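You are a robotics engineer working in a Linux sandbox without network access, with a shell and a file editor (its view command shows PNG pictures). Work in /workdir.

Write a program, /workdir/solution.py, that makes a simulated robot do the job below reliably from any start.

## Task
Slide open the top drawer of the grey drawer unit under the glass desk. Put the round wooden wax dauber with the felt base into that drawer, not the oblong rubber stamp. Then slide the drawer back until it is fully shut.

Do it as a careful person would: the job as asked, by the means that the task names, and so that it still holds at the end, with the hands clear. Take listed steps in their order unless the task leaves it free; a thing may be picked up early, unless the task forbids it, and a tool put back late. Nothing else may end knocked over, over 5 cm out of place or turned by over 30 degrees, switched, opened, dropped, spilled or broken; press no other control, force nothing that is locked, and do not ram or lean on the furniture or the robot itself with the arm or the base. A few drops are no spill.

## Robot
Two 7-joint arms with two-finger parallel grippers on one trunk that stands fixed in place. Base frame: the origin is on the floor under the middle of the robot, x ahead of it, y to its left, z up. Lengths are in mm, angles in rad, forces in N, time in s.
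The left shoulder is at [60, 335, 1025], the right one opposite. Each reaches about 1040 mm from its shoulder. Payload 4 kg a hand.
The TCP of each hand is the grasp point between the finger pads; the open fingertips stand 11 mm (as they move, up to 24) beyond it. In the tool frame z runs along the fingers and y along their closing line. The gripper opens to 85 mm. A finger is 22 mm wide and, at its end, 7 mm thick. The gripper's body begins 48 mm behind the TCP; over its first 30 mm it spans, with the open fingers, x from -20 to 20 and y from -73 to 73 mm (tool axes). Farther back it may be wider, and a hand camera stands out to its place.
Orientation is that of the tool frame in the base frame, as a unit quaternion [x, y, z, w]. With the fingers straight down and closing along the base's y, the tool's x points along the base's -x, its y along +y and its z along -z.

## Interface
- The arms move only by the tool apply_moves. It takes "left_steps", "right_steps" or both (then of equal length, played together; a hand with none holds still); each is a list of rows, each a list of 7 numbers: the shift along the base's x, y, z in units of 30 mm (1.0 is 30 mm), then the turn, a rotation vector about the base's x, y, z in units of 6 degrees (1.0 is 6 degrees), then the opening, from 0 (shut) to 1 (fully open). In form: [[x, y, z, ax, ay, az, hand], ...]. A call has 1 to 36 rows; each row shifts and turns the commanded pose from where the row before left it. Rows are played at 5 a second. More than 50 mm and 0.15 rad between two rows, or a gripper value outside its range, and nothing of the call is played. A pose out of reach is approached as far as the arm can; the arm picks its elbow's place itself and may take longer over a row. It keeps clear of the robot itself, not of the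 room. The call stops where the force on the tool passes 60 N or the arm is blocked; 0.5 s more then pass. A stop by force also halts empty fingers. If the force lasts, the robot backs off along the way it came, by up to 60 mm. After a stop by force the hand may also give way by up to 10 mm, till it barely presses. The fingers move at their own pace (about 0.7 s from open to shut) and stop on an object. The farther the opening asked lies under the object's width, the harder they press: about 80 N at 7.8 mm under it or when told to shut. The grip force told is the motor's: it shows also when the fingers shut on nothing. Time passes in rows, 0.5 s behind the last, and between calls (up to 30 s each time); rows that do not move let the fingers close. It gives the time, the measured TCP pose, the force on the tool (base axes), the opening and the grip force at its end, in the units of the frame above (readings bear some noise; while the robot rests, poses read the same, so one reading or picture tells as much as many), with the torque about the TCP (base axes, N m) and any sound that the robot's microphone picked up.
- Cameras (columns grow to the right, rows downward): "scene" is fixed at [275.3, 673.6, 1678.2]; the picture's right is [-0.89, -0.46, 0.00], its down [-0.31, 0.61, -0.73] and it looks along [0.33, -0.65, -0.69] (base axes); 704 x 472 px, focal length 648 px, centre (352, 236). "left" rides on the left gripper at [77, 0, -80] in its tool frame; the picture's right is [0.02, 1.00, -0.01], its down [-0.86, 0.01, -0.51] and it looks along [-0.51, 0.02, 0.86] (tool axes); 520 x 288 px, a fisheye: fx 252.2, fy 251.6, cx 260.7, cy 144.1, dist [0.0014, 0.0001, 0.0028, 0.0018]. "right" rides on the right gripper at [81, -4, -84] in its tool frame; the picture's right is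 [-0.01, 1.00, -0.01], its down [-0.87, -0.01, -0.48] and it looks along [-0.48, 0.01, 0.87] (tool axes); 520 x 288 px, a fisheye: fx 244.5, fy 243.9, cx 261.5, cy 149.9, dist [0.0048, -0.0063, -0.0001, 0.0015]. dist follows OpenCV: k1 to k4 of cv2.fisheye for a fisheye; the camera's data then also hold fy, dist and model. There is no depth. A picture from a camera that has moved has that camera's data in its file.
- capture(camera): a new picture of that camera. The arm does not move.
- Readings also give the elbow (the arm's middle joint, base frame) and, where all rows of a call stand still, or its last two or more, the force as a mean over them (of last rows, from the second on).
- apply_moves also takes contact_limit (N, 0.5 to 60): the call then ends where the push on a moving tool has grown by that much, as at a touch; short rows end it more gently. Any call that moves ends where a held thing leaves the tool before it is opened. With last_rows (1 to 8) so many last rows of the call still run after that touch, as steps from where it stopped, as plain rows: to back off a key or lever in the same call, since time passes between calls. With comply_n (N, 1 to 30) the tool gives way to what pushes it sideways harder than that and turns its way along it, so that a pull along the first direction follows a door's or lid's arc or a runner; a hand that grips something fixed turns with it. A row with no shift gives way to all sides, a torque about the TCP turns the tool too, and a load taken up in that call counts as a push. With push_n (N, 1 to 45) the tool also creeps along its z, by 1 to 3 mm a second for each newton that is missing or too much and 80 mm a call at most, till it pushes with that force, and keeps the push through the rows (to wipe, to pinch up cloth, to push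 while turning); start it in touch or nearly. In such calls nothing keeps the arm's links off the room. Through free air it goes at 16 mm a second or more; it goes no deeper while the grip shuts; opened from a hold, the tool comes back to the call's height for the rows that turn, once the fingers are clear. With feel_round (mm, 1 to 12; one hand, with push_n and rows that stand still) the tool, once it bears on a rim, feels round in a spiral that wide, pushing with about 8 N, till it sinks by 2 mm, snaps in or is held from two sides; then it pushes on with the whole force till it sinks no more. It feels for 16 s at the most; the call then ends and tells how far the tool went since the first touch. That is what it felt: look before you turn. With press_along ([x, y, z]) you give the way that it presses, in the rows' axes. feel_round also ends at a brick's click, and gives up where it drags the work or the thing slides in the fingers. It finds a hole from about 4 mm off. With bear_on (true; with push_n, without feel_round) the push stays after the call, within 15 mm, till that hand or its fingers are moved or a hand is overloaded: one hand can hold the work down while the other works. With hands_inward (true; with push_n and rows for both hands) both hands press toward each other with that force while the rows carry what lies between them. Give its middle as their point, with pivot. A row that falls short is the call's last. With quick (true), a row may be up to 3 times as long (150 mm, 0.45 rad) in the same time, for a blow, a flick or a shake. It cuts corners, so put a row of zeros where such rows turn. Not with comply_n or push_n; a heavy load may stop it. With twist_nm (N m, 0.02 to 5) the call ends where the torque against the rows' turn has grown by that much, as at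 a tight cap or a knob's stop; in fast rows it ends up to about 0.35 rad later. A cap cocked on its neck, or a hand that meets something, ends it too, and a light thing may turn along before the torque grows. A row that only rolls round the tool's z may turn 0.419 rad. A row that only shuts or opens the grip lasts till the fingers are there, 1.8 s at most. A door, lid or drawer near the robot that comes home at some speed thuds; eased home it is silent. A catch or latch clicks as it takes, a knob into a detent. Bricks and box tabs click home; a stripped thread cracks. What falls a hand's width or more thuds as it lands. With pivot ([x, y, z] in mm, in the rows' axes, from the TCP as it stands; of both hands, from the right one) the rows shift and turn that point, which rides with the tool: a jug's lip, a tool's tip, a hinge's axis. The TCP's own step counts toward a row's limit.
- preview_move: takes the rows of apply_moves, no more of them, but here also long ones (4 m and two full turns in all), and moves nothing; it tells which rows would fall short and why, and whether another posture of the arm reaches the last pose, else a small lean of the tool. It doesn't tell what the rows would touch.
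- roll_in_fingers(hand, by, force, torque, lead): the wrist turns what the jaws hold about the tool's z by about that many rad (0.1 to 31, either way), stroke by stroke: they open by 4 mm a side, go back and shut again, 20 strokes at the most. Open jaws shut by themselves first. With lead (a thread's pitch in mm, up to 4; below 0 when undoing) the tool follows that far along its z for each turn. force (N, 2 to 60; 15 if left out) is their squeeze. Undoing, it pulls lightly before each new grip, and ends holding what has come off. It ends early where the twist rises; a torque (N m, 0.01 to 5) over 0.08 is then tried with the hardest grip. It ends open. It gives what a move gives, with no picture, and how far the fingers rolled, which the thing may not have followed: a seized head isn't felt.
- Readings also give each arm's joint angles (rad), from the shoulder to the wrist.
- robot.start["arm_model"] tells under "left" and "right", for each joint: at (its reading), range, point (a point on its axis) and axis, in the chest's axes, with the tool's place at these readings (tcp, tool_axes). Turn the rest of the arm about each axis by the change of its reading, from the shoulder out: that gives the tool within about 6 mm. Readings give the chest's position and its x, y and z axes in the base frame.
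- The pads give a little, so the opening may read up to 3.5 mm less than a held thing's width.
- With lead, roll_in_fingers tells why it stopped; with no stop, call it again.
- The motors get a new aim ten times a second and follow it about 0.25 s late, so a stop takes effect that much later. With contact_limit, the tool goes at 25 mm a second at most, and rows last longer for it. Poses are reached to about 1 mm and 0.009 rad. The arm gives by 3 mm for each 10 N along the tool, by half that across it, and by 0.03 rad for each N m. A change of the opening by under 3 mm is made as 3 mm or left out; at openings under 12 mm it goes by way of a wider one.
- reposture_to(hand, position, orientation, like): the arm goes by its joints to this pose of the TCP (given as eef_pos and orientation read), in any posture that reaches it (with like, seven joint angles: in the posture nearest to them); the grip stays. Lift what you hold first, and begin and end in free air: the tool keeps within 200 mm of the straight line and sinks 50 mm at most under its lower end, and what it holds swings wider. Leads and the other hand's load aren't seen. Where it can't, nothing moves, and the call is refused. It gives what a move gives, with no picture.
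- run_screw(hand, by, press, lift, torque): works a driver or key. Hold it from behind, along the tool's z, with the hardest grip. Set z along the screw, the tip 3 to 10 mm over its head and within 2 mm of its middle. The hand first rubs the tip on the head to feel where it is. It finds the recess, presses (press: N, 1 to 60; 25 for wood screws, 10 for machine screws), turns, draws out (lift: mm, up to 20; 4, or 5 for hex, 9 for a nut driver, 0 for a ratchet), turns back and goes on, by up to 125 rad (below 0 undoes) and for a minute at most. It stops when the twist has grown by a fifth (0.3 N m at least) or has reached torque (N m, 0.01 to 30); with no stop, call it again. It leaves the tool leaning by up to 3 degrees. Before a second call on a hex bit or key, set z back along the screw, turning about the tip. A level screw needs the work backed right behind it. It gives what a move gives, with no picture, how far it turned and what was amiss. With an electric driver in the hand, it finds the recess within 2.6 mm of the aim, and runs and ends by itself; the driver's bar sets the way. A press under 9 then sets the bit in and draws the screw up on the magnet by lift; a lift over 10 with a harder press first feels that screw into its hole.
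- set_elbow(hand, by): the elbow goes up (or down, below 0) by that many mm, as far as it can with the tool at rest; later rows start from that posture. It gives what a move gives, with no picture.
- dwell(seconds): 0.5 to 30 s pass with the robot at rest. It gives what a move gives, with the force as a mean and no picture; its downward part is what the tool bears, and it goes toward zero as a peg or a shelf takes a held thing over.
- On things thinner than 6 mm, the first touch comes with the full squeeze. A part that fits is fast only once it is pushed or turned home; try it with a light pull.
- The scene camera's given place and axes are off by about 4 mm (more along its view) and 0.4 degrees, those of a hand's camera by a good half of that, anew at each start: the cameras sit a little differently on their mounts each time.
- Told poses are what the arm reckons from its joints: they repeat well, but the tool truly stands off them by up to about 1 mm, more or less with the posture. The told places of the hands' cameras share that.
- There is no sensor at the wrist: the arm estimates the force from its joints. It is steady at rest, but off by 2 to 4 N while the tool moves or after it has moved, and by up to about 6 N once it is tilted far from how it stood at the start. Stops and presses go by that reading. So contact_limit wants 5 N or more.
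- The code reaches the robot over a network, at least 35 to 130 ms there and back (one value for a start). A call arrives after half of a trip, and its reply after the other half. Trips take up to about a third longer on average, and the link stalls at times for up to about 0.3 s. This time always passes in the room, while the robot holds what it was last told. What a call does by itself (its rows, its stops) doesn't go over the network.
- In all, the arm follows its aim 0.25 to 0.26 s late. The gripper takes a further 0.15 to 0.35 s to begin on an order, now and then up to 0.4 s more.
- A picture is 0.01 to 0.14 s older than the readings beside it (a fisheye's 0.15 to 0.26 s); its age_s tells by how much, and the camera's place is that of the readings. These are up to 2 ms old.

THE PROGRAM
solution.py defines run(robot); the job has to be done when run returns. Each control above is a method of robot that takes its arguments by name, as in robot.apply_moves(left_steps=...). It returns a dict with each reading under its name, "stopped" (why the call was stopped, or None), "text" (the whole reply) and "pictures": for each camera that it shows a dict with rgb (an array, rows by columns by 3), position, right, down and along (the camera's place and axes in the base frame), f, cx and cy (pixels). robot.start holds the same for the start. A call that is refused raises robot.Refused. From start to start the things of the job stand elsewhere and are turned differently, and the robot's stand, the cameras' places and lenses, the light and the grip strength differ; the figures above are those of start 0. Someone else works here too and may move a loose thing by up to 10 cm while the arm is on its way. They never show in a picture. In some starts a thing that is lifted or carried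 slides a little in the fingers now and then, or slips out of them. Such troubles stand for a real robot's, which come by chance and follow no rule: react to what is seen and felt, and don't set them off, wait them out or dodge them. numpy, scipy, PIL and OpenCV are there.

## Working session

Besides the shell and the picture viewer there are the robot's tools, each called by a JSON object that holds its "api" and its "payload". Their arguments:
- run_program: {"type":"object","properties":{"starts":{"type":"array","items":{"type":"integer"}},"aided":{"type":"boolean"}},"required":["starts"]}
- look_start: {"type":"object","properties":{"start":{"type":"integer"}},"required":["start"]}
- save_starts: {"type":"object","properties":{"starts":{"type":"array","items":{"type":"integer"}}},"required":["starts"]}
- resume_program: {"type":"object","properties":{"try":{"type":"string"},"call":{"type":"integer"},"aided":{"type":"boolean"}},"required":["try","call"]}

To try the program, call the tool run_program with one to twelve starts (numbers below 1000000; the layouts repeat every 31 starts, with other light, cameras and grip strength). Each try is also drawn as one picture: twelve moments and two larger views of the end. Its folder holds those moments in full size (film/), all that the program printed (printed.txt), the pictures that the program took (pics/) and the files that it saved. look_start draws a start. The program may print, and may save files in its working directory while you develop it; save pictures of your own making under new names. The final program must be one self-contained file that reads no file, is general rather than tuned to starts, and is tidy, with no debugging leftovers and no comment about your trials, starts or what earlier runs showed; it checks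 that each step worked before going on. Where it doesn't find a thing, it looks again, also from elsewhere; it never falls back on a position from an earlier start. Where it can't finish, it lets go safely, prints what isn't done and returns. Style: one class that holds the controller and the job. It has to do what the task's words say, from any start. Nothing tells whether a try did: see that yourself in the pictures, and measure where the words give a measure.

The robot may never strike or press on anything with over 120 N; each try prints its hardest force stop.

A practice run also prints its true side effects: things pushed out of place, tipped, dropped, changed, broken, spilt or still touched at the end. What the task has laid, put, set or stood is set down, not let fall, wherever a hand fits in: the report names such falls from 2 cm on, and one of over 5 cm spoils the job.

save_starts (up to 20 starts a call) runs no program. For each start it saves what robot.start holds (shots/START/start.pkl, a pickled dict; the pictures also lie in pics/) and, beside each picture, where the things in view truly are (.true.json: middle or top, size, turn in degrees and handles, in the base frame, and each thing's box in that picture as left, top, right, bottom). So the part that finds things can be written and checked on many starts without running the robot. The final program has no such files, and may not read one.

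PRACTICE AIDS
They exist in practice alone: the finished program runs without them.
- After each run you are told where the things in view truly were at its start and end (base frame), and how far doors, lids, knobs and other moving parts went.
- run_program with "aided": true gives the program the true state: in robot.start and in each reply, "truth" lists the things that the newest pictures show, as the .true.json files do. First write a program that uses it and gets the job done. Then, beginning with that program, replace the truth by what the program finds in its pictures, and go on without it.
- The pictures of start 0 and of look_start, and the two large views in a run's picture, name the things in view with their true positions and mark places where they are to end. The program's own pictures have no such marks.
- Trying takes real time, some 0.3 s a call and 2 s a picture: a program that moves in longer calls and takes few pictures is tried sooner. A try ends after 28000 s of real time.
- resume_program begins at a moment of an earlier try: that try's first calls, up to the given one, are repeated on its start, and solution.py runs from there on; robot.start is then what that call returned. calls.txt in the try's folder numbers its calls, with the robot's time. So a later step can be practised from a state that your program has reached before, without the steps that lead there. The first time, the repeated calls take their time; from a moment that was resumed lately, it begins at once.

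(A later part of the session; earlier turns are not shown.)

```bash
cd /workdir && cat src/00_head.py src/10_geom.py src/20_move.py
```

```text
"""Opens the top drawer under the desk, puts the wax dauber into it and shuts it again.

Lengths are in mm. Besides the base frame there is the desk frame (a, b, z): its origin lies on
the floor under the middle of the shut top drawer's handle, a runs into the desk and b to the left.
"""
import collections
import itertools

import cv2
import numpy as np
from scipy import ndimage, optimize
from scipy.spatial import distance
from scipy.spatial.transform import Rotation

HANDS = ("left", "right")
UP = np.array([0.0, 0.0, 1.0])
FULL_OPENING = 85.0
CAMERA_SQUINT = Rotation.from_euler("y", 30, degrees=True).as_matrix()   # from a hand camera's view to its tool
TALLEST_THING = 290.0   # kept free over any part of the desk that has not been surveyed
VOXEL = 6.0
HANDLE_OPENING = 42.0   # of the fingers as they go over the bar
HANDLE_STANDOFF = 80.0  # the hand begins this far from the bar
HANDLE_RELEASE = 45.0   # and draws back this far from it
OPEN_REACH = 270.0      # how far its handle is drawn out beyond the desk's edge
FLOOR_LEVEL = 0.95      # the rough height of its floor as a part of its handle's; the rest is felt
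HOVER = 100.0           # the hand begins this far from the dauber
FRONT_STATIONS = ((50, 20), (50, 250), (50, 480))                   # a and b of the views down on the desk
OTHER_STATIONS = ((230, 380), (230, 130), (100, -150), (100, 700))
DAUBER_LEVELS = np.array([0.0, 0.24, 0.42, 0.58, 0.75, 0.9, 1.0])   # its turned shape: parts of its height
DAUBER_RADII = np.array([0.89, 1.0, 0.46, 0.46, 0.72, 0.69, 0.25])  # and, at these, of its base's radius

Sighting = collections.namedtuple("Sighting", "middle axis radius height match")
Transfer = collections.namedtuple("Transfer", "merit room hand joints places tools")


class DauberJob:
    """The controller of both arms and the job that it does with them."""

    class Stuck(Exception):
        """A step can't be done."""

    def __init__(self, robot):
        self.robot = robot
        self.state = dict(robot.start)
        self.opening = {hand: FULL_OPENING for hand in HANDS}
        self.random = np.random.default_rng(0)
        self.arms = {}
        for hand in HANDS:
            self.load_arm(hand)
        self.origin = None          # desk frame: origin, axes as columns, heading in degrees
        self.axes = None
        self.heading = None
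        self.handle_z = None
        self.bar_length = None
        self.bar_levels = None      # heights of the three handles as parts of the top one's
        self.desk_z = None
        self.desk_edge = None       # a of the glass's front edge
        self.pulled = 0.0           # how far the drawer stands out
        self.runners = None         # the way that it slides in, once that has been felt
        self.spots = None           # bare places on its floor, as a and b
        self.survey = []            # the latest views of the desk top
        self.dauber = None          # its latest sighting
        self.clutter = None         # corner and distance field of the things on the desk

    # ------------------------------------------------------------------ geometry

    @staticmethod
    def unit(v):
        v = np.asarray(v, float)
        return v / np.maximum(np.linalg.norm(v, axis=-1, keepdims=True), 1e-9)

    @staticmethod
    def tool_axes(heading, pitch, roll=0.0):
        """Fingers along a heading and pitched down (degrees); at roll 0 the camera is on top."""
        angles = np.stack(np.broadcast_arrays(heading, 90.0 + np.asarray(pitch), 180.0 + np.asarray(roll)), -1)
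        return Rotation.from_euler("ZYZ", angles, degrees=True).as_matrix()

    def set_desk_frame(self, handle, heading):
        self.origin = np.array([handle[0], handle[1], 0.0])
        self.axes = Rotation.from_euler("z", heading, degrees=True).as_matrix()
        self.heading = float(heading)
        self.handle_z = float(handle[2])

    def to_base(self, points):
        return np.asarray(points, float) @ self.axes.T + self.origin

    def to_desk(self, points):
        return (np.asarray(points, float) - self.origin) @ self.axes

    @staticmethod
    def box_distance(points, low, high):
        outside = np.maximum(np.subtract(low, points), np.subtract(points, high))
        return np.linalg.norm(np.maximum(outside, 0), axis=-1) + np.minimum(outside.max(-1), 0)

    # ------------------------------------------------------------------ the arms' kinematics

    def load_arm(self, hand):
        model = self.robot.start["arm_model"][hand]
        chest, axes = np.array(self.state["chest position"]), np.array(self.state["chest axes"])
        self.arms[hand] = arm = {
            "at": np.array(model["at"]),
            "range": np.array(model["range"]),
            "points": np.vstack([model["point"], model["tcp"]]) @ axes + chest,
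            "axes": self.unit(np.array(model["axis"]) @ axes),
            "tool": (np.array(model["tool_axes"]) @ axes).T,
        }
        points, joint_axes, arm["upright tool"] = self.forward(hand, np.zeros(7))
        arm["signs"] = np.sign(joint_axes[:, 1] + joint_axes[:, 2])
        arm["shoulder"] = points[1]
        arm["lengths"] = np.diff(points[1::2, 2])

    def forward(self, hand, joints):
        """Places of the seven joints and the TCP, the joints' axes, and the tool's axes."""
        arm = self.arms[hand]
        shape = np.shape(joints)[:-1]
        change = (joints - arm["at"]).reshape(-1, 7)
        turn = np.broadcast_to(np.eye(3), (len(change), 3, 3))
        points, axes = [np.broadcast_to(arm["points"][0], (len(change), 3))], []
        for angle, axis, link in zip(change.T, arm["axes"], np.diff(arm["points"], axis=0)):
            axes.append(turn @ axis)
            turn = turn @ Rotation.from_rotvec(angle[:, None] * axis).as_matrix()
            points.append(points[-1] + turn @ link)
        return (np.stack(points, 1).reshape(*shape, 8, 3), np.stack(axes, 1).reshape(*shape, 7, 3),
                (turn @ arm["tool"]).reshape(*shape, 3, 3))

    def settle(self, hand, joints, places, tools, rounds=2):
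        """Brings postures to nearby poses with the least joint motion, as the arm itself does."""
        for _ in range(rounds):
            points, axes, now = self.forward(hand, joints)
            twist = Rotation.from_matrix(tools @ now.transpose(0, 2, 1)).as_rotvec()
            error = np.hstack([(places - points[:, 7]) / 300, twist])
            jacobian = np.concatenate([np.cross(axes, points[:, 7:] - points[:, :7]) / 300, axes], 2)
            normal = jacobian.transpose(0, 2, 1) @ jacobian + 2e-4 * np.eye(6)
            joints = joints + np.clip((jacobian @ np.linalg.solve(normal, error[..., None]))[..., 0], -0.4, 0.4)
        return joints

    def joint_margin(self, hand, joints):
        low, high = self.arms[hand]["range"].T
        return np.minimum(joints - low, high - joints).min(-1)

    def postures(self, hand, places, tools, swivels=(-50, -25, 0, 25, 50)):
        """Postures that reach the poses with the elbow swung from straight up by the given degrees,
        and for each of them the index of its pose."""
        arm = self.arms[hand]
        upper, fore, last = arm["lengths"]
        places, tools = np.reshape(places, (-1, 3)), np.reshape(tools, (-1, 3, 3))
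        span = np.linalg.norm(places - last * tools[:, :, 2] - arm["shoulder"], axis=1)
        index = np.repeat(np.flatnonzero((span < upper + fore - 6) & (span > 250)), len(swivels))
        if not len(index):
            return np.zeros((0, 7)), index
        swivel = np.radians(np.resize(swivels, len(index)))[:, None]
        span = span[index, None]
        line = (places[index] - last * tools[index, :, 2] - arm["shoulder"]) / span
        above = self.unit(UP - line * line[:, 2:])
        along = (upper ** 2 - fore ** 2 + span ** 2) / (2 * span)
        elbow = line * along + np.sqrt(upper ** 2 - along ** 2) * (
            np.cos(swivel) * above + np.sin(swivel) * np.cross(line, above))
        turn, angles = Rotation.identity(len(index)), []
        for link in (elbow, line * span - elbow, tools[index, :, 2]):
            x, y, z = turn.inv().apply(link).T
            angles += [np.arctan2(y, x), np.arctan2(np.hypot(x, y), z)]
            turn = turn * Rotation.from_euler("ZY", np.stack(angles[-2:], 1))
        rest = turn.inv().as_matrix() @ tools[index] @ arm["upright tool"].T
        angles = np.stack(angles + [np.arctan2(rest[:, 1, 0], rest[:, 0, 0])], 1)
        flipped_wrist = angles * [1, 1, 1, 1, 1, -1, 1] + [0, 0, 0, 0, np.pi, 0, np.pi]
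        joints = (np.vstack([angles, flipped_wrist]) * arm["signs"] + np.pi) % (2 * np.pi) - np.pi
        index = np.tile(index, 2)
        joints = self.settle(hand, joints, places[index], tools[index], 5)
        miss = np.linalg.norm(self.forward(hand, joints)[0][:, 7] - places[index], axis=1)
        good = (miss < 1) & (self.joint_margin(hand, joints) > 0.2) & (np.abs(joints[:, 4]) < 2.1)
        return joints[good], index[good]

    def follow(self, hand, joints, places, tools, steps=8):
        """The postures that the arm runs through on straight lines from pose to pose, for many
        routes at once (places: routes x poses x 3), and which routes it can follow with ease."""
        points, _, tool = self.forward(hand, joints)
        place, path, able = points[:, 7], [joints], np.ones(len(joints), bool)
        for goal, goal_tool in zip(places.swapaxes(0, 1), tools.swapaxes(0, 1)):
            twist = Rotation.from_matrix(goal_tool @ tool.transpose(0, 2, 1)).as_rotvec()
            for part in np.arange(1, steps + 1) / steps:
                path.append(self.settle(hand, path[-1], place + part * (goal - place),
                                        Rotation.from_rotvec(part * twist).as_matrix() @ tool))
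                able &= (self.joint_margin(hand, path[-1]) > 0.15) & (np.abs(path[-1] - path[-2]).max(1) < 0.45)
            able &= np.linalg.norm(self.forward(hand, path[-1])[0][:, 7] - goal, axis=1) < 2
            place, tool = goal, goal_tool
        return np.stack(path, 1), able

    # ------------------------------------------------------------------ clearances

    def balls(self, hand, joints, opening, fingers=True):
        """Centres and radii of balls that cover the arm and its hand."""
        points, _, tool = self.forward(hand, joints)
        half = opening / 2
        shape = [(0, 0, z, 42) for z in (-235, -195, -155, -118)]
        shape += [(0, 0, -310, 52), (0, 0, -275, 48), (0, 0, -75, 28), (-38, 0, -102, 26),
                  (82, 0, -96, 22), (55, 25, -150, 27), (55, -25, -150, 27)]
        for side in (-1, 1):
            shape += [(0, side * (40 + half / 4), -78, 22), (0, side * (half + 13), -42, 21)]
            if fingers:
                shape += [(0, side * (half + 3), -15, 12), (0, side * (half + 3), 6, 12)]
        shape = np.array(shape, float)
        centres = [points[..., 7:, :] + shape[:, :3] @ tool.swapaxes(-1, -2)]
        for first, second, count in ((1, 3, 7), (3, 5, 6)):
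            part = np.arange(1, count + 1)[:, None] / count
            centres.append(points[..., first, None, :] * (1 - part) + points[..., second, None, :] * part)
        return np.concatenate(centres, -2), np.r_[shape[:, 3], [55] * 6, 65, 55, [48] * 5]

    def furniture(self):
        """Boxes in the desk frame that cover the desk, the drawer unit and its top drawer."""
        h, out, edge, top = self.handle_z, self.pulled, self.desk_edge - 12, self.desk_z
        wall = 0.87 * self.bar_length
        boxes = [((edge, -420, top - 75), (900, 2000, top)),
                 ((edge + 25, -420, top - 110), (900, 2000, top)),
                 ((edge, -420, 0), (edge + 80, -230, top)),
                 ((40, -250, 0), (600, 250, top)),
                 ((-10, -120, 0), (40, 120, 0.75 * h)),
                 ((-10 - out, -110, h - 10), (40 - out, 110, h + 10)),
                 ((38 - out, -240, 0.85 * h), (72 - out, 240, 1.15 * h)),
                 ((60 - out, -200, 0.85 * h), (60, 200, FLOOR_LEVEL * h)),
                 ((60 - out, wall, 0.9 * h), (60, 215, 1.07 * h)),
                 ((60 - out, -215, 0.9 * h), (60, -wall, 1.07 * h))]
        if self.clutter is None:
            boxes.append(((self.desk_edge + 10, -420, top), (900, 2000, top + TALLEST_THING)))
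        return boxes

    def clutter_distance(self, points):
        corner, field = self.clutter
        cells = np.moveaxis((self.to_desk(points) - corner) / VOXEL, -1, 0)
        return ndimage.map_coordinates(field, cells, order=1, mode="nearest")

    def clearance(self, hand, joints, opening=None, fingers=True):
        """How far the arm in these postures stays from the room and from the rest of the robot;
        for a grasp, the fingers' ends and the layer in which the dauber stands are left out."""
        centres, radii = self.balls(hand, joints, self.opening[hand] if opening is None else opening, fingers)
        local = self.to_desk(centres)
        gap = np.min([self.box_distance(local, *box) for box in self.furniture()], axis=0)
        if self.clutter is not None:
            gap = np.minimum(gap, self.clutter_distance(centres))
        if fingers:
            low, high = (self.desk_edge, -420, self.desk_z), (900, 2000, self.desk_z + 60)
            gap = np.minimum(gap, self.box_distance(local, low, high))
        for box in (((-100, -480, 680), (180, 480, 755)), ((-100, -100, 0), (130, 100, 700)),
                    ((-100, -50, 700), (0, 50, 2000))):
            gap = np.minimum(gap, self.box_distance(centres, *box))
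        other = self.other(hand)
        things, sizes = self.balls(other, self.joints(other), self.opening[other])
        things = np.vstack([things, self.robot.start["pictures"]["scene"]["position"],
                            self.arms[other]["shoulder"] - np.outer([0, 80, 160, 240], UP)])
        sizes = np.r_[sizes + 30, [80] * 5]
        flat = centres.reshape(-1, 3)
        gap = np.minimum(gap, (distance.cdist(flat, things) - sizes).min(1).reshape(gap.shape))
        own_post = distance.cdist(flat, self.arms[hand]["shoulder"] - np.outer([160, 240], UP)).min(1) - 70
        return (np.minimum(gap, own_post.reshape(gap.shape)) - radii).min(-1)

    # ------------------------------------------------------------------ moving

    @staticmethod
    def other(hand):
        return HANDS[hand == "left"]

    def joints(self, hand):
        return np.array(self.state[hand + "_joint angles"], float)

    def pose(self, hand):
        return (np.array(self.state[hand + "_eef_pos"], float),
                Rotation.from_quat(self.state[hand + "_orientation"]).as_matrix())

    def force(self, hand):
        return np.array(self.state[hand + "_contact_force"], float)

    def width(self, hand):
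        return float(self.state[hand + "_grip_width"])

    def play(self, hand, rows, **options):
        """Plays rows of six numbers at the hand's present opening; returns why they were stopped, if so."""
        rows = [[*map(float, row), self.opening[hand] / FULL_OPENING] for row in rows]
        for first in range(0, len(rows), 36):
            self.state.update(self.robot.apply_moves(**{hand + "_steps": rows[first:first + 36]}, **options))
            if self.state["stopped"]:
                break
        return self.state["stopped"]

    def glide(self, hand, places, tools=None, step=25.0, **options):
        """Moves the TCP in straight lines through one pose or several, by that many mm a row."""
        place, tool = self.pose(hand)
        places = np.reshape(places, (-1, 3))
        tools = np.broadcast_to(tool if tools is None else tools, (len(places), 3, 3))
        rows = []
        for goal, goal_tool in zip(places, tools):
            shift, twist = goal - place, Rotation.from_matrix(goal_tool @ tool.T).as_rotvec(degrees=True)
            count = int(max(np.linalg.norm(shift) / step, np.linalg.norm(twist) / 5)) + 1
            rows += [np.r_[shift / 30, twist / 6] / count] * count
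            place, tool = goal, goal_tool
        return self.play(hand, rows, **options)

    def grip(self, hand, opening, **options):
        self.opening[hand] = float(np.clip(opening, 0, FULL_OPENING))
        self.play(hand, np.zeros((2, 6)), **options)
        return self.width(hand)

    def joint_route(self, hand, goals):
        """A short chain of postures to one of the goals along which the arm stays clear, or None."""
        start = self.joints(hand)
        goals = goals[np.argsort(np.linalg.norm(goals - start, axis=1))]
        room_here, room_there = self.clearance(hand, start) - 4, self.clearance(hand, goals) - 4
        low, high = self.arms[hand]["range"].T
        for stops, spread, count in ((0, 0, len(goals)), (1, 0.3, 150), (2, 0.4, 300), (2, 0.6, 500)):
            which = np.arange(count) % len(goals)
            chains = np.linspace(np.broadcast_to(start, (count, 7)), goals[which], stops + 2, axis=1)
            detour = self.random.normal(0, spread, (count, 1, 7)) + self.random.normal(0, spread / 2, (count, stops, 7))
            chains[:, 1:-1] = np.clip(chains[:, 1:-1] + detour, low + 0.25, high - 0.25)
            paths = np.linspace(chains[:, :-1], chains[:, 1:], 48 // (stops + 1), axis=2).reshape(count, -1, 7)
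            points = self.forward(hand, paths)[0]
            gone, to_go = (np.linalg.norm(points - points[:, [end]], axis=-1).max(-1) for end in (0, -1))
            wanted = np.minimum(room_here + 0.08 * gone, room_there[which, None] + 0.08 * to_go)
            free = (self.clearance(hand, paths) > np.minimum(wanted, 35)).all(1)
            if free.any():
                length = np.linalg.norm(np.diff(points[:, :, 3::2], axis=1), axis=-1).sum((1, 2))
                length += 150 * np.linalg.norm(np.diff(chains, axis=1), axis=-1).sum(1)
                return chains[np.argmin(np.where(free, length, np.inf))]
        return None

    def swing(self, hand, goal, stride=1.0):
        """Turns the joints evenly to a posture, in shorter strides where long ones are refused."""
        start = self.joints(hand)
        for joints in np.linspace(start, goal, int(np.abs(goal - start)[:6].max() / stride) + 2)[1:]:
            points, _, tool = self.forward(hand, joints)
            try:
                self.state.update(self.robot.reposture_to(
                    hand=hand, position=points[7].tolist(),
                    orientation=Rotation.from_matrix(tool).as_quat().tolist(), like=joints.tolist()))
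            except self.robot.Refused:
                if stride > 0.2:
                    return self.swing(hand, goal, 0.2)
                self.glide(hand, points[7], tool)
            if self.state["stopped"] or np.abs(self.joints(hand) - joints)[[1, 3, 5]].max() > 0.4:
                return False
        return True

    def travel(self, hand, goals):
        """Takes the empty hand through free air to one of these postures; tells whether it got there."""
        chain = self.joint_route(hand, goals)
        if chain is None: print('NOROUTE', len(goals), self.clearance(hand, self.joints(hand)))  # DEV
        return chain is not None and all(self.swing(hand, joints) for joints in chain[1:])

    def travel_to(self, hand, places, tools, ranks):
        """Takes the empty hand to one of these poses: of those with room to spare, one of lowest rank."""
        choices = []
        for extra, swivels in ((0, (-15, 0, 15)), (1.5, (-45, -30, 30, 45))):
            joints, index = self.postures(hand, places, tools, swivels)
            if len(joints):
                roomy = self.clearance(hand, joints) > 25
                choices += [(rank + extra, joints[roomy & (ranks[index] == rank)]) for rank in set(ranks[index[roomy]])]
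        if not choices: print('NOROOM')  # DEV
        return any(self.travel(hand, goals) for _, goals in sorted(choices, key=lambda choice: choice[0])[:3])

    def park(self, hand):
        """Draws the arm up in front of its own shoulder, out of the other one's way."""
        side = np.sign(self.arms[hand]["shoulder"][1])
        x, y, z, roll = np.array(list(itertools.product((380, 440), (420, 300), (1230, 1300), (-90, 0, 90, 180)))).T
        places = np.column_stack([x, side * y, z])
        if np.linalg.norm(places - self.pose(hand)[0], axis=1).min() < 10:
            return True
        return self.travel_to(hand, places, self.tool_axes(0, 85, roll), np.arange(len(z)) // 4)

    def hands_near(self, point):
        """Both hands, first the one whose shoulder is nearer to a point of the desk frame."""
        return sorted(HANDS, key=lambda hand: np.linalg.norm(self.arms[hand]["shoulder"] - self.to_base(point)))

    def look(self, hands, eye, target, rolls=(0,)):
        """A view of a target from about this place (both in the desk frame) by the first of the hands
        that gets there: a list of that one view, or an empty one."""
        start = self.robot.start
        ranks = np.repeat(np.arange(5), 40)
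        eyes = self.to_base(eye) + 30 * ranks[:, None] * self.unit(self.random.normal(size=(len(ranks), 3)))
        x, y, z = self.unit(self.to_base(target) - eyes).T
        spins = np.resize(rolls, len(ranks)) + self.random.uniform(-1, 1, len(ranks)) * (8 + 8 * ranks)
        tools = self.tool_axes(np.degrees(np.arctan2(y, x)), np.degrees(np.arcsin(-z)), spins) @ CAMERA_SQUINT
        for hand in hands:
            mount = Rotation.from_quat(start[hand + "_orientation"]).inv().apply(
                np.subtract(start["pictures"][hand]["position"], start[hand + "_eef_pos"]))
            self.park(self.other(hand))
            if self.travel_to(hand, eyes - tools @ mount, tools, ranks):
                return [self.capture(hand)]
        return []
```

```bash
cd /workdir && cat src/30_cam.py src/40_handle.py src/45_desk.py src/47_clutter.py
```

```text
    # ------------------------------------------------------------------ cameras

    def capture(self, camera):
        return self.prepare(camera, self.robot.capture(camera=camera)["pictures"][camera])

    def prepare(self, camera, picture):
        """Adds the camera's axes, smooth colours and a mask of what the hand itself doesn't hide."""
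        view = dict(picture, camera=camera, position=np.array(picture["position"], float))
        u, _, v = np.linalg.svd([picture["right"], picture["down"], picture["along"]])
        view["axes"] = u @ v
        view["focal"] = np.array([picture["f"], picture.get("fy", picture["f"])])
        view["centre"] = np.array([picture["cx"], picture["cy"]]) - 0.5
        view["colour"] = cv2.GaussianBlur(np.asarray(picture["rgb"], np.float32), (0, 0), 0.7)
        view["light"] = np.log(view["colour"].mean(2) + 20)
        view["warmth"] = np.log((view["colour"][..., 0] + 15) / (view["colour"][..., 2] + 15))
        rows, columns = view["light"].shape
        view["rays"] = self.rays(view, np.stack(np.meshgrid(np.arange(columns), np.arange(rows)), -1))
        hidden = view["rays"] @ view["axes"][2] < 0.55
        for hand in HANDS:
            centres, radii = self.balls(hand, self.joints(hand), self.width(hand))
            for offset, radius in zip(centres - view["position"], radii + (3 if hand == camera else 15)):
                if np.linalg.norm(offset) > radius + 35:
                    hidden |= view["rays"] @ offset > np.sqrt(offset @ offset - radius ** 2)
        view["open"] = (~hidden).astype(np.float32)
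        return view

    @staticmethod
    def lens(view, angle):
        return 1 + sum(k * angle ** (2 * i + 2) for i, k in enumerate(view["dist"]))

    def project(self, view, points):
        local = (points - view["position"]) @ view["axes"].T
        if view.get("model") == "fisheye":
            radius = np.hypot(local[..., :1], local[..., 1:2]) + 1e-9
            angle = np.arctan2(radius, local[..., 2:])
            scale = angle * self.lens(view, np.minimum(angle, 1.3)) / radius
        else:
            scale = 1 / np.maximum(local[..., 2:], 1.0)
        return view["centre"] + view["focal"] * scale * local[..., :2]

    def rays(self, view, pixels):
        flat = (np.asarray(pixels, float) - view["centre"]) / view["focal"]
        if view.get("model") == "fisheye":
            radius = angle = np.linalg.norm(flat, axis=-1, keepdims=True) + 1e-9
            for _ in range(4):
                angle = radius / self.lens(view, np.minimum(angle, 1.3))
            flat = flat * np.tan(angle) / radius
        return self.unit(flat @ view["axes"][:2] + view["axes"][2])

    @staticmethod
    def at_height(view, rays, z):
        return view["position"] + rays * ((z - view["position"][2]) / np.minimum(rays[..., 2], -1e-3))[..., None]

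    @staticmethod
    def sample(image, pixels, outside=0.0):
        """The values of a one-channel picture at these pixels."""
        return ndimage.map_coordinates(image, [pixels[..., 1], pixels[..., 0]], np.float32, order=1, cval=outside)

    def best_fit(self, score, guess, spread, rounds=14, count=120):
        """Maximises a score of many parameter sets at once by a narrowing random search."""
        mean, cover = np.array(guess, float), np.diag(np.square(spread, dtype=float))
        for _ in range(rounds):
            trials = self.random.multivariate_normal(mean, cover, count)
            best = trials[np.argsort(-score(trials))[:count // 6]]
            cover = 0.3 * cover + 0.7 * (best - mean).T @ (best - mean) / len(best)
            mean = best.mean(0)
        return mean, float(score(mean[None])[0])

    # ------------------------------------------------------------------ finding the drawers

    def bar_contrast(self, view, middles, headings, lengths):
        """How well a bright level bar of that middle, heading and length shows in the view (0 to 1)."""
        angle = np.radians(headings)
        along = np.stack([-np.sin(angle), np.cos(angle), 0 * angle], -1)
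        across = self.unit(np.cross(middles - view["position"], along))
        half = np.asarray(lengths, float)[..., None] / 2
        stations = np.concatenate([half * np.linspace(-0.96, 0.96, 10), half + [7, 35], -half - [7, 35]], -1)
        offsets = np.array([-11.5, -4, 0, 4, 11.5])
        points = (middles[..., None, None, :] + stations[..., None, None] * along[..., None, None, :]
                  + offsets[:, None] * across[..., None, None, :])
        pixels = self.project(view, points)
        light = self.sample(view["light"], pixels, 9.0)
        sides = light[..., [0, 4]]
        ridge = light[..., 1:4].mean(-1) - 0.7 * sides.max(-1) - 0.3 * sides.min(-1)
        ridge = np.tanh(np.maximum(ridge, 0) / 0.25) * self.sample(view["open"], pixels[..., 2, :])
        return np.maximum(ridge[..., :10].mean(-1) - 0.8 * ridge[..., 10:].mean(-1), 0)

    def handles_contrast(self, views, fits):
        """Contrast per view, fit and bar of three bars under each other; a fit holds the top bar's
        x, y and z, the heading, the bars' length and the lower bars' heights as parts of that z."""
        middles = np.repeat(fits[:, None, :3], 3, 1)
        middles[:, 1:, 2] *= fits[:, 5:]
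        return np.array([self.bar_contrast(view, middles, fits[:, 3:4], fits[:, 4:5]) for view in views])

    def bar_guesses(self, view):
        """Fits that would explain the view's short bright lines as a top handle, at any height."""
        light = cv2.GaussianBlur(view["light"], (0, 0), 1.2)
        x, y = np.meshgrid(np.arange(-20, 21), np.arange(-20, 21))
        angles, lines = np.radians(np.arange(0, 180, 5)), []
        for angle in angles:
            along, across = x * np.cos(angle) + y * np.sin(angle), y * np.cos(angle) - x * np.sin(angle)
            strips = [np.exp(-(along / 13) ** 4 - (across - shift) ** 2) for shift in (0, -5, 5)]
            middle, one, other = (cv2.filter2D(light, -1, strip / strip.sum()) for strip in strips)
            lines.append(middle - np.maximum(one, other))
        strength = np.max(lines, 0) * view["open"]
        rows, columns = np.nonzero((strength == ndimage.maximum_filter(strength, 11)) & (strength > 0.04))
        order = np.argsort(-strength[rows, columns])[:60]
        pixels = np.stack([columns[order], rows[order]], -1)[:, None]
        angle = angles[np.argmax(lines, 0)[rows[order], columns[order]]][:, None]
        heights = np.arange(340.0, 680.0, 7.0)
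        here, beside = (self.at_height(view, self.rays(view, pixels + shift), heights).reshape(-1, 3)
                        for shift in (0, np.stack([np.cos(angle), np.sin(angle)], -1)))
        along = self.unit(beside - here)
        inward = np.cross(along, UP)
        inward *= np.sign((inward * here).sum(1, keepdims=True))
        near = (np.hypot(*here.T[:2]) < 1250) & ((inward * here).sum(1) > 450) & (inward[:, 0] > 0)
        rest = np.column_stack([np.degrees(np.arctan2(inward[:, 1], inward[:, 0])),
                                np.tile([175, 0.71, 0.31], (len(here), 1))])
        return np.vstack([np.hstack([here + shift * along, rest])[near] for shift in (-50, -25, 0, 25, 50)])

    def find_handles(self, views):
        """The fit of the unit's three handles, or None unless two views agree on it."""
        def score(fits):
            return np.sqrt(self.handles_contrast(views, fits).sum(2) + 0.3).sum(0)

        guesses = np.vstack([self.bar_guesses(view) for view in views])
        if not len(guesses):
            return None
        scores = np.concatenate([score(part) for part in np.array_split(guesses, len(guesses) // 2000 + 1)])
        fits = []
        for _ in range(4):
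            guess = guesses[np.argmax(scores)]
            scores[np.linalg.norm(guesses[:, :3] - guess[:3], axis=1) < 40] = 0
            fits.append(self.best_fit(score, guess, [6, 6, 6, 2, 10, 0.004, 0.006]))
        fit = max(fits, key=lambda found: found[1])[0]
        fit, _ = self.best_fit(score, fit, [8, 8, 6, 2, 20, 0.004, 0.006], 20, 240)
        contrast = self.handles_contrast(views, fit[None])[:, 0]
        return fit if (contrast.max(1) > 0.2).sum() >= 2 and contrast.max(0).min() > 0.15 else None

    def bar_sights(self, view, a, height, search):
        """Rays, in the desk's axes, through the middle of a bar within so many mm of this place."""
        across = self.unit(np.cross(self.to_base((a, 0, height)) - view["position"], self.axes[:, 1]))
        offsets = np.arange(-search - 10, search + 10, 0.5)
        sights = []
        for b in (-55, -18, 18, 55):
            line = self.to_base([(a, b + shift, height) for shift in range(-18, 19, 3)])
            pixels = self.project(view, line[:, None] + offsets[:, None] * across)
            seen = ndimage.minimum_filter1d(self.sample(view["open"], pixels).min(0), 5)
            slope = ndimage.gaussian_filter1d(np.gradient(np.median(self.sample(view["light"], pixels), 0)) * seen, 1.5)
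            edges = np.max([np.maximum(np.roll(slope, half), 0) * np.maximum(-np.roll(slope, -half), 0)
                            for half in range(10, 16)], 0)[20:-20]
            if edges.max() > 2e-4:
                middle = line.mean(0) + offsets[20 + np.argmax(edges)] * across
                sights.append(self.unit(middle - view["position"]) @ self.axes)
        return sights

    def bar_ends(self, views, bars):
        """Where along b the bars, given by their a and z, begin and end."""
        b = np.arange(-170, 171)
        shine, seen = np.zeros(len(b)), np.full(len(b), 1e-3)
        for view, (a, height) in itertools.product(views, bars):
            line = self.to_base(np.column_stack([0 * b + a, b, 0 * b + height]))
            across = self.unit(np.cross(line[0] - view["position"], self.axes[:, 1]))
            pixels = self.project(view, line[:, None] + np.outer([-11, -3, 0, 3, 11], across))
            weight = self.sample(view["open"], pixels).min(1)
            shine += weight * (self.sample(view["light"], pixels) @ [-3, 2, 2, 2, -3])
            seen += weight
        shine /= seen
        total = np.cumsum(shine - 0.35 * np.median(shine[np.abs(b) < 40]))
        return b[np.argmin(total[b <= 0])], np.argmax(total[b >= 0])

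    def measure_handles(self, views):
        """Sets the desk frame exactly by close views of the bars; tells whether they agree on it."""
        out, heights = self.pulled, self.handle_z * self.bar_levels
        for search in (28, 10, 6):
            sights = [(self.to_desk(view["position"]), ray, bar) for view in views for bar in range(3)
                      for ray in self.bar_sights(view, -out * (bar == 0), heights[bar], search)]
            if len(sights) < 8:
                return False
            eyes, rays, bars = map(np.array, zip(*sights))

            def misses(fit):
                normals = self.unit(np.cross(rays, [-np.tan(np.radians(fit[2])), 1, 0]))
                points = np.column_stack([np.where(bars == 0, fit[0], fit[1]), 0 * bars, fit[3 + bars]])
                return ((points - eyes) * normals).sum(1)

            guess = np.r_[-out, 0, 0, heights]
            fit = optimize.least_squares(lambda f: np.r_[misses(f), 0.01 * (f - guess), 0.1 * (f[1] - f[0])],
                                         guess, loss="soft_l1").x
            out, heights = (fit[1] - fit[0]) * (fit[1] - fit[0] > 12), fit[3:]
            self.set_desk_frame(self.to_base((fit[0] + out, 0, heights[0])), self.heading + fit[2])
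        first, last = self.bar_ends(views, list(zip((-out, 0, 0), heights)))
        self.set_desk_frame(self.to_base((0, (first + last) / 2, heights[0])), self.heading)
        self.pulled, self.bar_length, self.bar_levels = out, float(last - first), heights / heights[0]
        slopes = np.degrees(np.arctan2(rays[:, 2], rays[:, 0]))[(bars == 0) & (np.abs(misses(fit)) < 3)]
        return 110 < self.bar_length < 260 and len(slopes) >= 4 and np.ptp(slopes) > 12

    def seen_pulled(self, view):
        """How far out the top drawer stands by a view from above, or None if that doesn't show:
        its handle lies just before the pale top of its front."""
        outs = np.arange(-20.0, 460.0)
        middles = self.grid(-outs, [0], [self.handle_z])[:, 0, 0]
        bar = self.bar_contrast(view, middles, self.heading, 0 * outs + self.bar_length)
        pixels = self.project(view, self.grid(42 - outs, np.arange(-180, 181, 15), [1.15 * self.handle_z])[:, :, 0])
        seen = ndimage.minimum_filter1d(self.sample(view["open"], pixels), 15, axis=0)
        fall = -ndimage.gaussian_filter1d(self.sample(view["light"], pixels), 2, axis=0, order=1)
        front = ndimage.maximum_filter1d((seen * np.tanh(np.maximum(fall, 0) / 0.03)).mean(1), 27)
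        a, _, z = self.to_desk(view["position"])
        at_edge = z + (1.15 * self.handle_z - z) * (self.desk_edge - a) / np.maximum(42 - outs - a, 1)
        front[(at_edge > self.desk_z - 130) & (42 - outs > self.desk_edge)] = 0.35   # behind the desk's rail
        score = (bar + 0.05) * (front ** 2 + 0.1) * np.where(np.abs(outs - self.pulled) < 15, 1.5, 1)
        self.dbg = np.round([score.max(), bar[score.argmax()], front[score.argmax()], score[np.abs(outs - outs[score.argmax()]) > 15].max()], 2).astype(float).round(2)  # DEV
        return float(outs[np.argmax(score)]) if score.max() > 0.05 else None

    # ------------------------------------------------------------------ the desk and what stands on it

    def grid(self, a, b, z):
        return self.to_base(np.stack(np.meshgrid(a, b, z, indexing="ij"), -1))

    def measure_desk(self, views):
        """Finds the height at which the views of the desk top agree, and on that level the front edge
        of the bluish glass; tells whether both show clearly."""
        def agreement(heights, cell):
            points = self.grid(np.arange(-100, 460, cell), np.arange(-400, 900, cell), heights)
            patterns = []
            for view in views:
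                pixels = self.project(view, points)
                seen = ndimage.minimum_filter(self.sample(view["open"], pixels), (7, 7, 1))
                detail = ndimage.gaussian_filter(self.sample(view["warmth"], pixels), (0.8, 0.8, 0))
                patterns.append(seen * np.tanh((detail - ndimage.gaussian_filter(detail, (2, 2, 0))) / 0.1))
            shared = np.square(np.sum(patterns, 0)) - np.sum(np.square(patterns), 0)
            return heights[np.argmax(shared.sum((0, 1)))]

        z = agreement(np.arange(1.3 * self.handle_z, 1.75 * self.handle_z, 6), 7)
        z = agreement(z + np.arange(-8.0, 9.0), 4)
        a = np.arange(-130.0, 60.0, 2.0)
        line = self.grid(a, np.arange(-240, 800, 15), [z])[:, :, 0]
        steps, weights = 0.0, 10.0
        for view in views:
            pixels = self.project(view, line)
            seen = ndimage.minimum_filter1d(self.sample(view["open"], pixels), 9, axis=0)
            step = -ndimage.gaussian_filter1d(self.sample(view["warmth"], pixels), 2, axis=0, order=1)
            steps, weights = steps + (np.tanh(step / 0.04) * seen).sum(1), weights + seen.sum(1)
        self.dbg = round(float((steps / weights).max()), 2)  # DEV
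        if (steps / weights).max() < 0.1:
            return False
        self.desk_z, self.desk_edge = z, a[np.argmax(steps / weights)]
        return True

    def unlike_glass(self, view):
        """Masks of what is solid and of thin dark lines, which are all that shows of clear vessels."""
        warmth, light = cv2.GaussianBlur(view["warmth"], (0, 0), 1.2), view["light"]
        a, b, _ = np.moveaxis(self.to_desk(self.at_height(view, view["rays"], self.desk_z)), -1, 0)
        glass = (a > self.desk_edge + 10) & (a < 300) & (b > -280) & (b < 750) & (view["open"] > 0)
        if glass.sum() < 3000:
            return None
        glass &= warmth <= np.percentile(warmth[glass], 60)
        warmer, lighter = warmth - np.median(warmth[glass]), light - np.median(light[glass])
        solid = (warmer > 0.07 + 0.3 * abs(np.median(warmth[glass]))) | (warmer < -0.35) | (lighter < -0.7)
        solid |= (view["colour"][..., 0] > 249) & (lighter > 0.03)
        darker = cv2.morphologyEx(light, cv2.MORPH_BLACKHAT, np.ones((7, 7)))
        lines = darker > 0.02 + 3 * np.median(darker[glass])
        return (cv2.morphologyEx(np.float32(solid), cv2.MORPH_CLOSE, np.ones((7, 7))),
                cv2.dilate(np.float32(lines), np.ones((3, 3))))

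    @staticmethod
    def clear_vessels(lined, clear, faintest):
        """Heights to keep off, on a map of the desk, for rings of dark lines with bare glass inside."""
        x, y = np.mgrid[-14:15, -14:15] * VOXEL
        sectors = np.floor(np.arctan2(y, x) * 4 / np.pi) % 8 == np.arange(8)[:, None, None]
        space = VOXEL * ndimage.distance_transform_edt(ndimage.binary_closing(clear, np.ones((3, 3))))
        radii, scores = np.arange(24, 63, 3), []
        for radius in radii:
            off = np.abs(np.hypot(x, y) - radius)
            arcs = [cv2.filter2D(lined * (space > 12), -1, ring / ring.sum() - beside / beside.sum())
                    for ring, beside in zip(sectors & (off < 4), sectors & (off > 9) & (off < 20))]
            scores.append(np.sort(arcs, 0)[1:4].mean(0) * (space > 0.6 * radius))
        scores, heights = np.array(scores), np.zeros(lined.shape)
        rows, columns = np.indices(lined.shape)
        while scores.max() > faintest:
            size, row, column = np.unravel_index(np.argmax(scores), scores.shape)
            radius, away = radii[size], VOXEL * np.hypot(rows - row, columns - column)
            handle = 5 * np.clip(radius - 36, 0, 10)
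            heights = np.maximum(heights, (away < radius + 14 + handle) * min(4 * radius, 200))
            scores[away < radius + radii[:, None, None] + 12] = 0
        return heights

    def map_clutter(self, views, faintest):
        """Maps the things on the desk but the dauber: space is free where bare glass shows through it."""
        a, b = np.arange(self.desk_edge - 200, 520, VOXEL), np.arange(-450, 950, VOXEL)
        points = self.grid(a, b, self.desk_z + np.arange(3, TALLEST_THING, 2 * VOXEL))
        seen, free, lined = np.zeros(points.shape[:3]), np.zeros(points.shape[:3]), np.zeros(points.shape[:2])
        for view, masks in zip(views, map(self.unlike_glass, views)):
            if masks:
                pixels = self.project(view, points)
                shown = self.sample(view["open"], pixels)
                seen += shown
                free += shown * (1 - self.sample(masks[0], pixels))
                lined += shown[..., 0] * self.sample(masks[1], pixels[:, :, 0])
        on_desk = a[:, None] > self.desk_edge + 12
        heights = 2 * VOXEL * np.cumprod(free < 0.3 + 0.15 * seen, 2).sum(2) * on_desk
        heights[np.linalg.norm(points[:, :, 0, :2] - self.dauber.middle[:2], axis=-1) < 45] = 0
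        heights = ndimage.grey_opening(heights, 3)
        heights = ndimage.grey_dilation(np.where(heights > 60, np.minimum(heights + 42, TALLEST_THING), heights), 3)
        clear = on_desk & (free[..., 0] > 0.3 * seen[..., 0])
        heights = np.maximum(heights, self.clear_vessels(lined / (seen[..., 0] + 0.5), clear, faintest))
        self.dbg = lined / (seen[..., 0] + 0.5), heights  # DEV
        filled = np.arange(0, TALLEST_THING + 200, VOXEL) < heights[..., None]
        field = VOXEL * (ndimage.distance_transform_edt(~filled) - ndimage.distance_transform_edt(filled))
        self.clutter = np.array([a[0], b[0], self.desk_z]), field
```

```bash
cd /workdir && cat src/50_dauber.py src/70_drawer.py
```

```text
    # ------------------------------------------------------------------ finding the dauber

    def warm_spots(self, views, low, high, z):
        """Places over a level patch of the desk frame at which a small wood-coloured thing may stand."""
        points = self.grid(np.arange(low[0], high[0], 4), np.arange(low[1], high[1], 4), [z + 25])[:, :, 0]
        total, weight = 0.0, 1.0
        for view in views:
            pixels = self.project(view, points)
            seen = self.sample(view["open"], pixels)
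            warmth = seen * self.sample(view["warmth"], pixels)
            core, around = (ndimage.gaussian_filter(warmth, size) / (ndimage.gaussian_filter(seen, size) + 1e-3)
                            for size in (2.5, 8))
            total, weight = total + seen * np.tanh((core - around) / 0.25), weight + seen
        score = ndimage.gaussian_filter(total / weight, 1.5)
        peaks = (score == ndimage.maximum_filter(score, 11)) & (score > 0.08)
        return points[peaks][np.argsort(-score[peaks])[:14]]

    @staticmethod
    def cut_out(view, middle):
        """The eye, the rays round a place and how much of a warm thing at that place each one shows."""
        offset = middle - view["position"]
        miss = np.linalg.norm(np.cross(view["rays"], offset), axis=-1)
        window = (miss < 62) & (view["rays"] @ offset > 0) & (view["open"] > 0)
        miss, rays, warmth = miss[window], view["rays"][window], view["warmth"][window]
        if (miss < 20).sum() < 0.4 * np.pi * (20 * view["f"] / np.linalg.norm(offset)) ** 2:
            return None
        ground, wood = np.percentile(warmth, 25), np.percentile(warmth[miss < 20], 55)
        share = np.clip(2 * (warmth - ground) / np.clip(wood - ground, 0.18, 0.9) - 0.5, 0, 1)
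        keep = np.linspace(0, len(rays) - 1, min(len(rays), 1500)).astype(int)
        return view["position"], rays[keep], share[keep]

    @staticmethod
    def outline_gap(eye, rays, dauber):
        """By how much each ray passes outside the dauber."""
        start = eye - dauber.middle
        reach = np.arange(-36, 37, 3.0) - (rays @ start)[:, None]
        level = start @ dauber.axis + reach * (rays @ dauber.axis)[:, None]
        radius = np.sqrt(np.maximum(start @ start + reach * (reach + 2 * (rays @ start)[:, None]) - level ** 2, 0))
        outline = dauber.radius * np.interp(level / dauber.height + 0.5, DAUBER_LEVELS, DAUBER_RADII)
        return np.maximum(radius - outline, np.abs(level) - dauber.height / 2).min(1)

    def outline_match(self, cut, dauber):
        """1 where the warm thing fills the dauber's outline and ends there, less where it doesn't."""
        eye, rays, share = cut
        gap = self.outline_gap(eye, rays, dauber)
        inside, beside = gap < -1.5, (gap > 1.5) & (gap < 10)
        return (share[inside].sum() - share[beside].sum()) / (inside.sum() + 1)

    def fit_dauber(self, views, spot, z, lying):
        """The dauber that best explains the views, standing or lying near a spot on a level at height z.
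        Up to half of the views may have something else in the way."""
        cuts = [cut for cut in (self.cut_out(view, spot) for view in views) if cut]
        size, spread = ((23, 52), (4, 9)) if self.dauber is None else (self.dauber[2:4], (0.7, 1.5))

        def shape(fit):
            x, y, level, radius, height, turn = fit
            axis = self.unit([np.cos(turn), np.sin(turn), -0.22]) if lying else UP
            return Sighting(np.array([x, y, level + (0.85 * radius if lying else height / 2)]), axis, radius, height, 0)

        def misses(fit):
            drawn = [(0.5 - 0.5 * np.tanh(self.outline_gap(eye, rays, shape(fit)) / 3) - share) * 40 / len(rays) ** 0.5
                     for eye, rays, share in cuts]
            return np.concatenate(drawn + [(fit[2:5] - np.r_[z, size]) / np.r_[2, spread]])

        fit = min((np.r_[spot[:2], z, size, turn] for turn in np.radians(range(0, 360 if lying else 1, 30))),
                  key=lambda guess: np.square(misses(guess)).sum())
        needed = max(len(cuts) // 2, min(len(views), 2))
        if len(cuts) < needed:
            return shape(fit)
        for slack in (0.25, 0.1, 0.1):
            fit = optimize.least_squares(misses, fit, x_scale=[1, 1, 1, 1, 1, 0.05], ftol=1e-3, max_nfev=12).x
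            matches = [self.outline_match(cut, shape(fit)) for cut in cuts]
            least = min(max(matches) - slack, sorted(matches)[-needed])
            cuts = [cut for cut, match in zip(cuts, matches) if match >= least]
        self.dbg = np.round(matches, 2)  # DEV
        return shape(fit)._replace(match=float(np.mean(sorted(matches)[-needed:])))

    def find_dauber(self, views, low, high, z, least):
        """The best sighting over a level patch of the desk frame that matches at least so well, or None.
        The stamp's oblong base and ball handle match a round outline far less well."""
        spots, found = self.warm_spots(views, low, high, z), []
        for lying in (False, True):
            for spot in spots:
                seen = self.fit_dauber(views, spot, z, lying)
                if seen.match > least and 16 < seen.radius < 30 and 32 < seen.height < min(75, 3.1 * seen.radius):
                    found.append(seen)
            if any(seen.match > 0.93 for seen in found):
                break
        print('SEEN', len(views), [(self.to_desk(s.middle).round().tolist(), 'LYING' * int(s.axis[2] < .9), round(s.match, 2)) for s in found])  # DEV
        return max(found, key=lambda seen: seen.match + 0.04 * seen.axis[2], default=None)

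    def find_dauber_near(self, views, middle, reach, least, z=None):
        centre = self.to_desk(middle)[:2]
        return self.find_dauber(views, centre - reach, centre + reach, z or self.desk_z, least)

    def look_down(self, a, b):
        """A view of a stretch of the desk top from high above."""
        hands = self.hands_near((0, b + 200, self.desk_z))
        return self.look(hands, (a - 140, b, self.desk_z + 470), (a, b, self.desk_z))

    def look_round(self, middle):
        """Slanted views of a place on the desk from three sides."""
        a, b, z = self.to_desk(middle)
        hands = self.hands_near((0, b + 200, z))[:1]
        return [view for side in (210, 0, -210) for view in
                self.look(hands, (self.desk_edge - 140, b + side, z + 240 + 0.3 * a), (a + 20, b, z))]

    def survey_desk(self, stations):
        """Looks for the dauber from above these stations, and makes sure of its shape from the sides;
        tells whether it was found."""
        views = [view for station in stations for view in self.look_down(*station)]
        rough = views and self.find_dauber(views, (self.desk_edge - 10, -400), (520, 950), self.desk_z, 0.8)
        if not rough:
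            return False
        views += self.look_round(rough.middle)
        self.measure_desk(views)
        seen = self.find_dauber_near(views, rough.middle, 140, 0.88)
        if seen:
            self.dauber, self.survey = seen, views
        return bool(seen)

    # ------------------------------------------------------------------ working the drawer

    def plan_stroke(self, hand, goal):
        """The roomiest way to hold the handle while the drawer slides to the goal:
        its clearance, the postures to begin from and the tool's axes."""
        pitch, roll, slant = np.array(list(itertools.product(range(25, 61, 5), (-90, 90), range(-30, 31, 10)))).T
        tools = self.tool_axes(self.heading, pitch, roll) @ Rotation.from_euler("y", slant, degrees=True).as_matrix()
        here, there = self.to_base([(-self.pulled, 0, self.handle_z), (-goal, 0, self.handle_z)])
        fingers = tools[:, :, 2]
        joints, index = self.postures(hand, here - HANDLE_STANDOFF * fingers, tools, range(-60, 61, 20))
        if not len(joints):
            return -np.inf, None, None
        route = np.stack([here + 0 * fingers, there + 0 * fingers, there - HANDLE_RELEASE * fingers], 1)
        paths, able = self.follow(hand, joints, route[index], np.repeat(tools[index, None], 3, 1))
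        pulled, self.pulled = self.pulled, min(self.pulled, goal)
        room = np.where(able, self.clearance(hand, paths, HANDLE_OPENING, fingers=False).min(1), -np.inf)
        self.pulled = pulled
        merit = (np.minimum(room, 28) - 0.15 * np.abs(slant[index]) - 2 * np.linalg.norm(joints - self.joints(hand), axis=1)
                 + 20 * np.minimum(self.joint_margin(hand, paths).min(1), 0.5))
        best = np.argmax(merit)
        return room[best], joints[[best]], tools[index[best]]

    def take_handle(self, hand, tool):
        """Grips the middle of the top handle; tells whether the bar is between the fingers."""
        self.grip(hand, HANDLE_OPENING)
        bar, fingers = self.to_base((-self.pulled, 0, self.handle_z)), tool[:, 2]
        self.glide(hand, bar - 40 * fingers, tool, 15)
        if self.glide(hand, bar - 4 * fingers, tool, 4, contact_limit=10):
            self.glide(hand, self.pose(hand)[0] - 7 * fingers, tool, 4)
        if 6 < self.grip(hand, 0, comply_n=8) < 20:
            return True
        self.release_handle(hand)
        return False

    def release_handle(self, hand):
        self.grip(hand, HANDLE_OPENING)
        place, tool = self.pose(hand)
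        self.glide(hand, place - HANDLE_RELEASE * tool[:, 2], step=12)
        self.grip(hand, FULL_OPENING)

    def draw(self, hand, goal, step, **options):
        """Moves the held handle along the runners, softly at both ends, and keeps count of the travel."""
        before, way = self.pose(hand)[0], self.axes[:, 0] if self.runners is None else self.runners
        count = int(abs(self.pulled - goal) / step) + 4
        pace = np.minimum(np.minimum(np.arange(count), np.arange(count)[::-1]) + 1, 5)
        rows = np.outer(pace / pace.sum() * (self.pulled - goal) / 30, np.r_[way, 0, 0, 0])
        stopped = self.play(hand, rows, **options)
        moved = (self.pose(hand)[0] - before) * [1, 1, 0]
        self.pulled -= moved @ way
        if moved @ way < -150 and self.width(hand) > 6:
            self.runners = self.unit(-moved)
        return stopped

    def ease_home(self, hand):
        """Pushes the held drawer against its stop; tells whether that was felt where it is shut."""
        for push in (16, 24, 36, 48):
            before = self.pulled
            self.draw(hand, min(self.pulled, 0) - 20, 1.5, contact_limit=push)
            if self.width(hand) < 6:
                return False
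            if before - self.pulled < 1.5 and self.pulled < (2 if push < 48 else 10):
                return True
        return False

    def stroke(self, goal):
        """Takes the handle and slides the drawer as far toward the goal as one hold allows;
        tells whether it got there."""
        for hand, least, part in itertools.product(self.handle_hands(), (12, 4), (1, 0.92, 0.7, 0.5, 0.3)):
            self.park(self.other(hand))
            stop = self.pulled + part * (goal - self.pulled)
            if part < 1 and min(abs(stop - self.pulled), stop) < 40:
                continue
            room, joints, tool = self.plan_stroke(hand, stop)
            if room > least and self.travel(hand, joints):
                break
        else:
            return False
        print('STROKE', hand, round(self.pulled), 'stop', round(stop), 'room', round(room), tool[:, 2] @ self.axes)  # DEV
        if not self.take_handle(hand, tool):
            self.find_drawer()
            return False
        if max(self.pulled, stop) > 18:
            self.draw(hand, max(stop, 18), 12, comply_n=7)
        held = self.width(hand) > 6
        done = held and part == 1 and (self.ease_home(hand) if goal == 0 else self.pulled > goal - 15)
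        self.release_handle(hand)
        if not held:
            self.find_drawer()
        return done

    def handle_hands(self):
        return self.hands_near((-200, 0, self.handle_z))

    def look_into_drawer(self, b=0.0):
        middle = (self.desk_edge - self.pulled) / 2
        eye, target = (min(middle - 70, -200), b, self.handle_z + 400), (middle - 20, 0, self.handle_z)
        return self.look(self.handle_hands(), eye, target) or self.look(self.handle_hands(), eye, target, (90, 180, -90))

    def find_drawer(self):
        """Looks down on the drawer until a view agrees with the count of its travel, or two views with
        each other, which then corrects the count; returns that view."""
        earlier = []
        for b in (0, 70, -70, 0):
            for view in self.look_into_drawer(b):
                seen = self.seen_pulled(view)
                print('PULLED', seen, round(self.pulled, 1), self.dbg)  # DEV
                if seen is None:
                    continue
                if any(abs(seen - other) < 10 for other in earlier):
                    self.pulled = max(seen, 0)
                if abs(max(seen, 0) - self.pulled) < 15:
                    return view
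                earlier.append(seen)
        raise self.Stuck("the top drawer's handle isn't to be seen")

    def bare_spots(self, view):
        """Places on the floor of the open drawer, as a and b, with nothing else close by."""
        a, b = np.arange(60 - self.pulled, self.desk_edge + 40, 3), np.arange(-150, 151, 3)
        points = self.grid(a, b, [FLOOR_LEVEL * self.handle_z])[:, :, 0]
        pixels = self.project(view, points)
        light, warmth, seen = (self.sample(view[name], pixels) for name in ("light", "warmth", "open"))
        bare = (ndimage.gaussian_gradient_magnitude(light, 1) < 0.05) & (seen > 0.5)
        bare &= np.abs(ndimage.gaussian_filter(warmth, 1) - np.median(warmth)) < 0.25
        space = 3 * ndimage.distance_transform_edt(bare)
        space[(a < 110 - self.pulled) | (a > self.desk_edge - 55)] = 0
        space[:, np.abs(b) > 90] = 0
        if space.max() < 28:
            raise self.Stuck("there is no room in the drawer")
        return self.to_desk(points[space >= min(55, space.max() - 8)])[:, :2]
```

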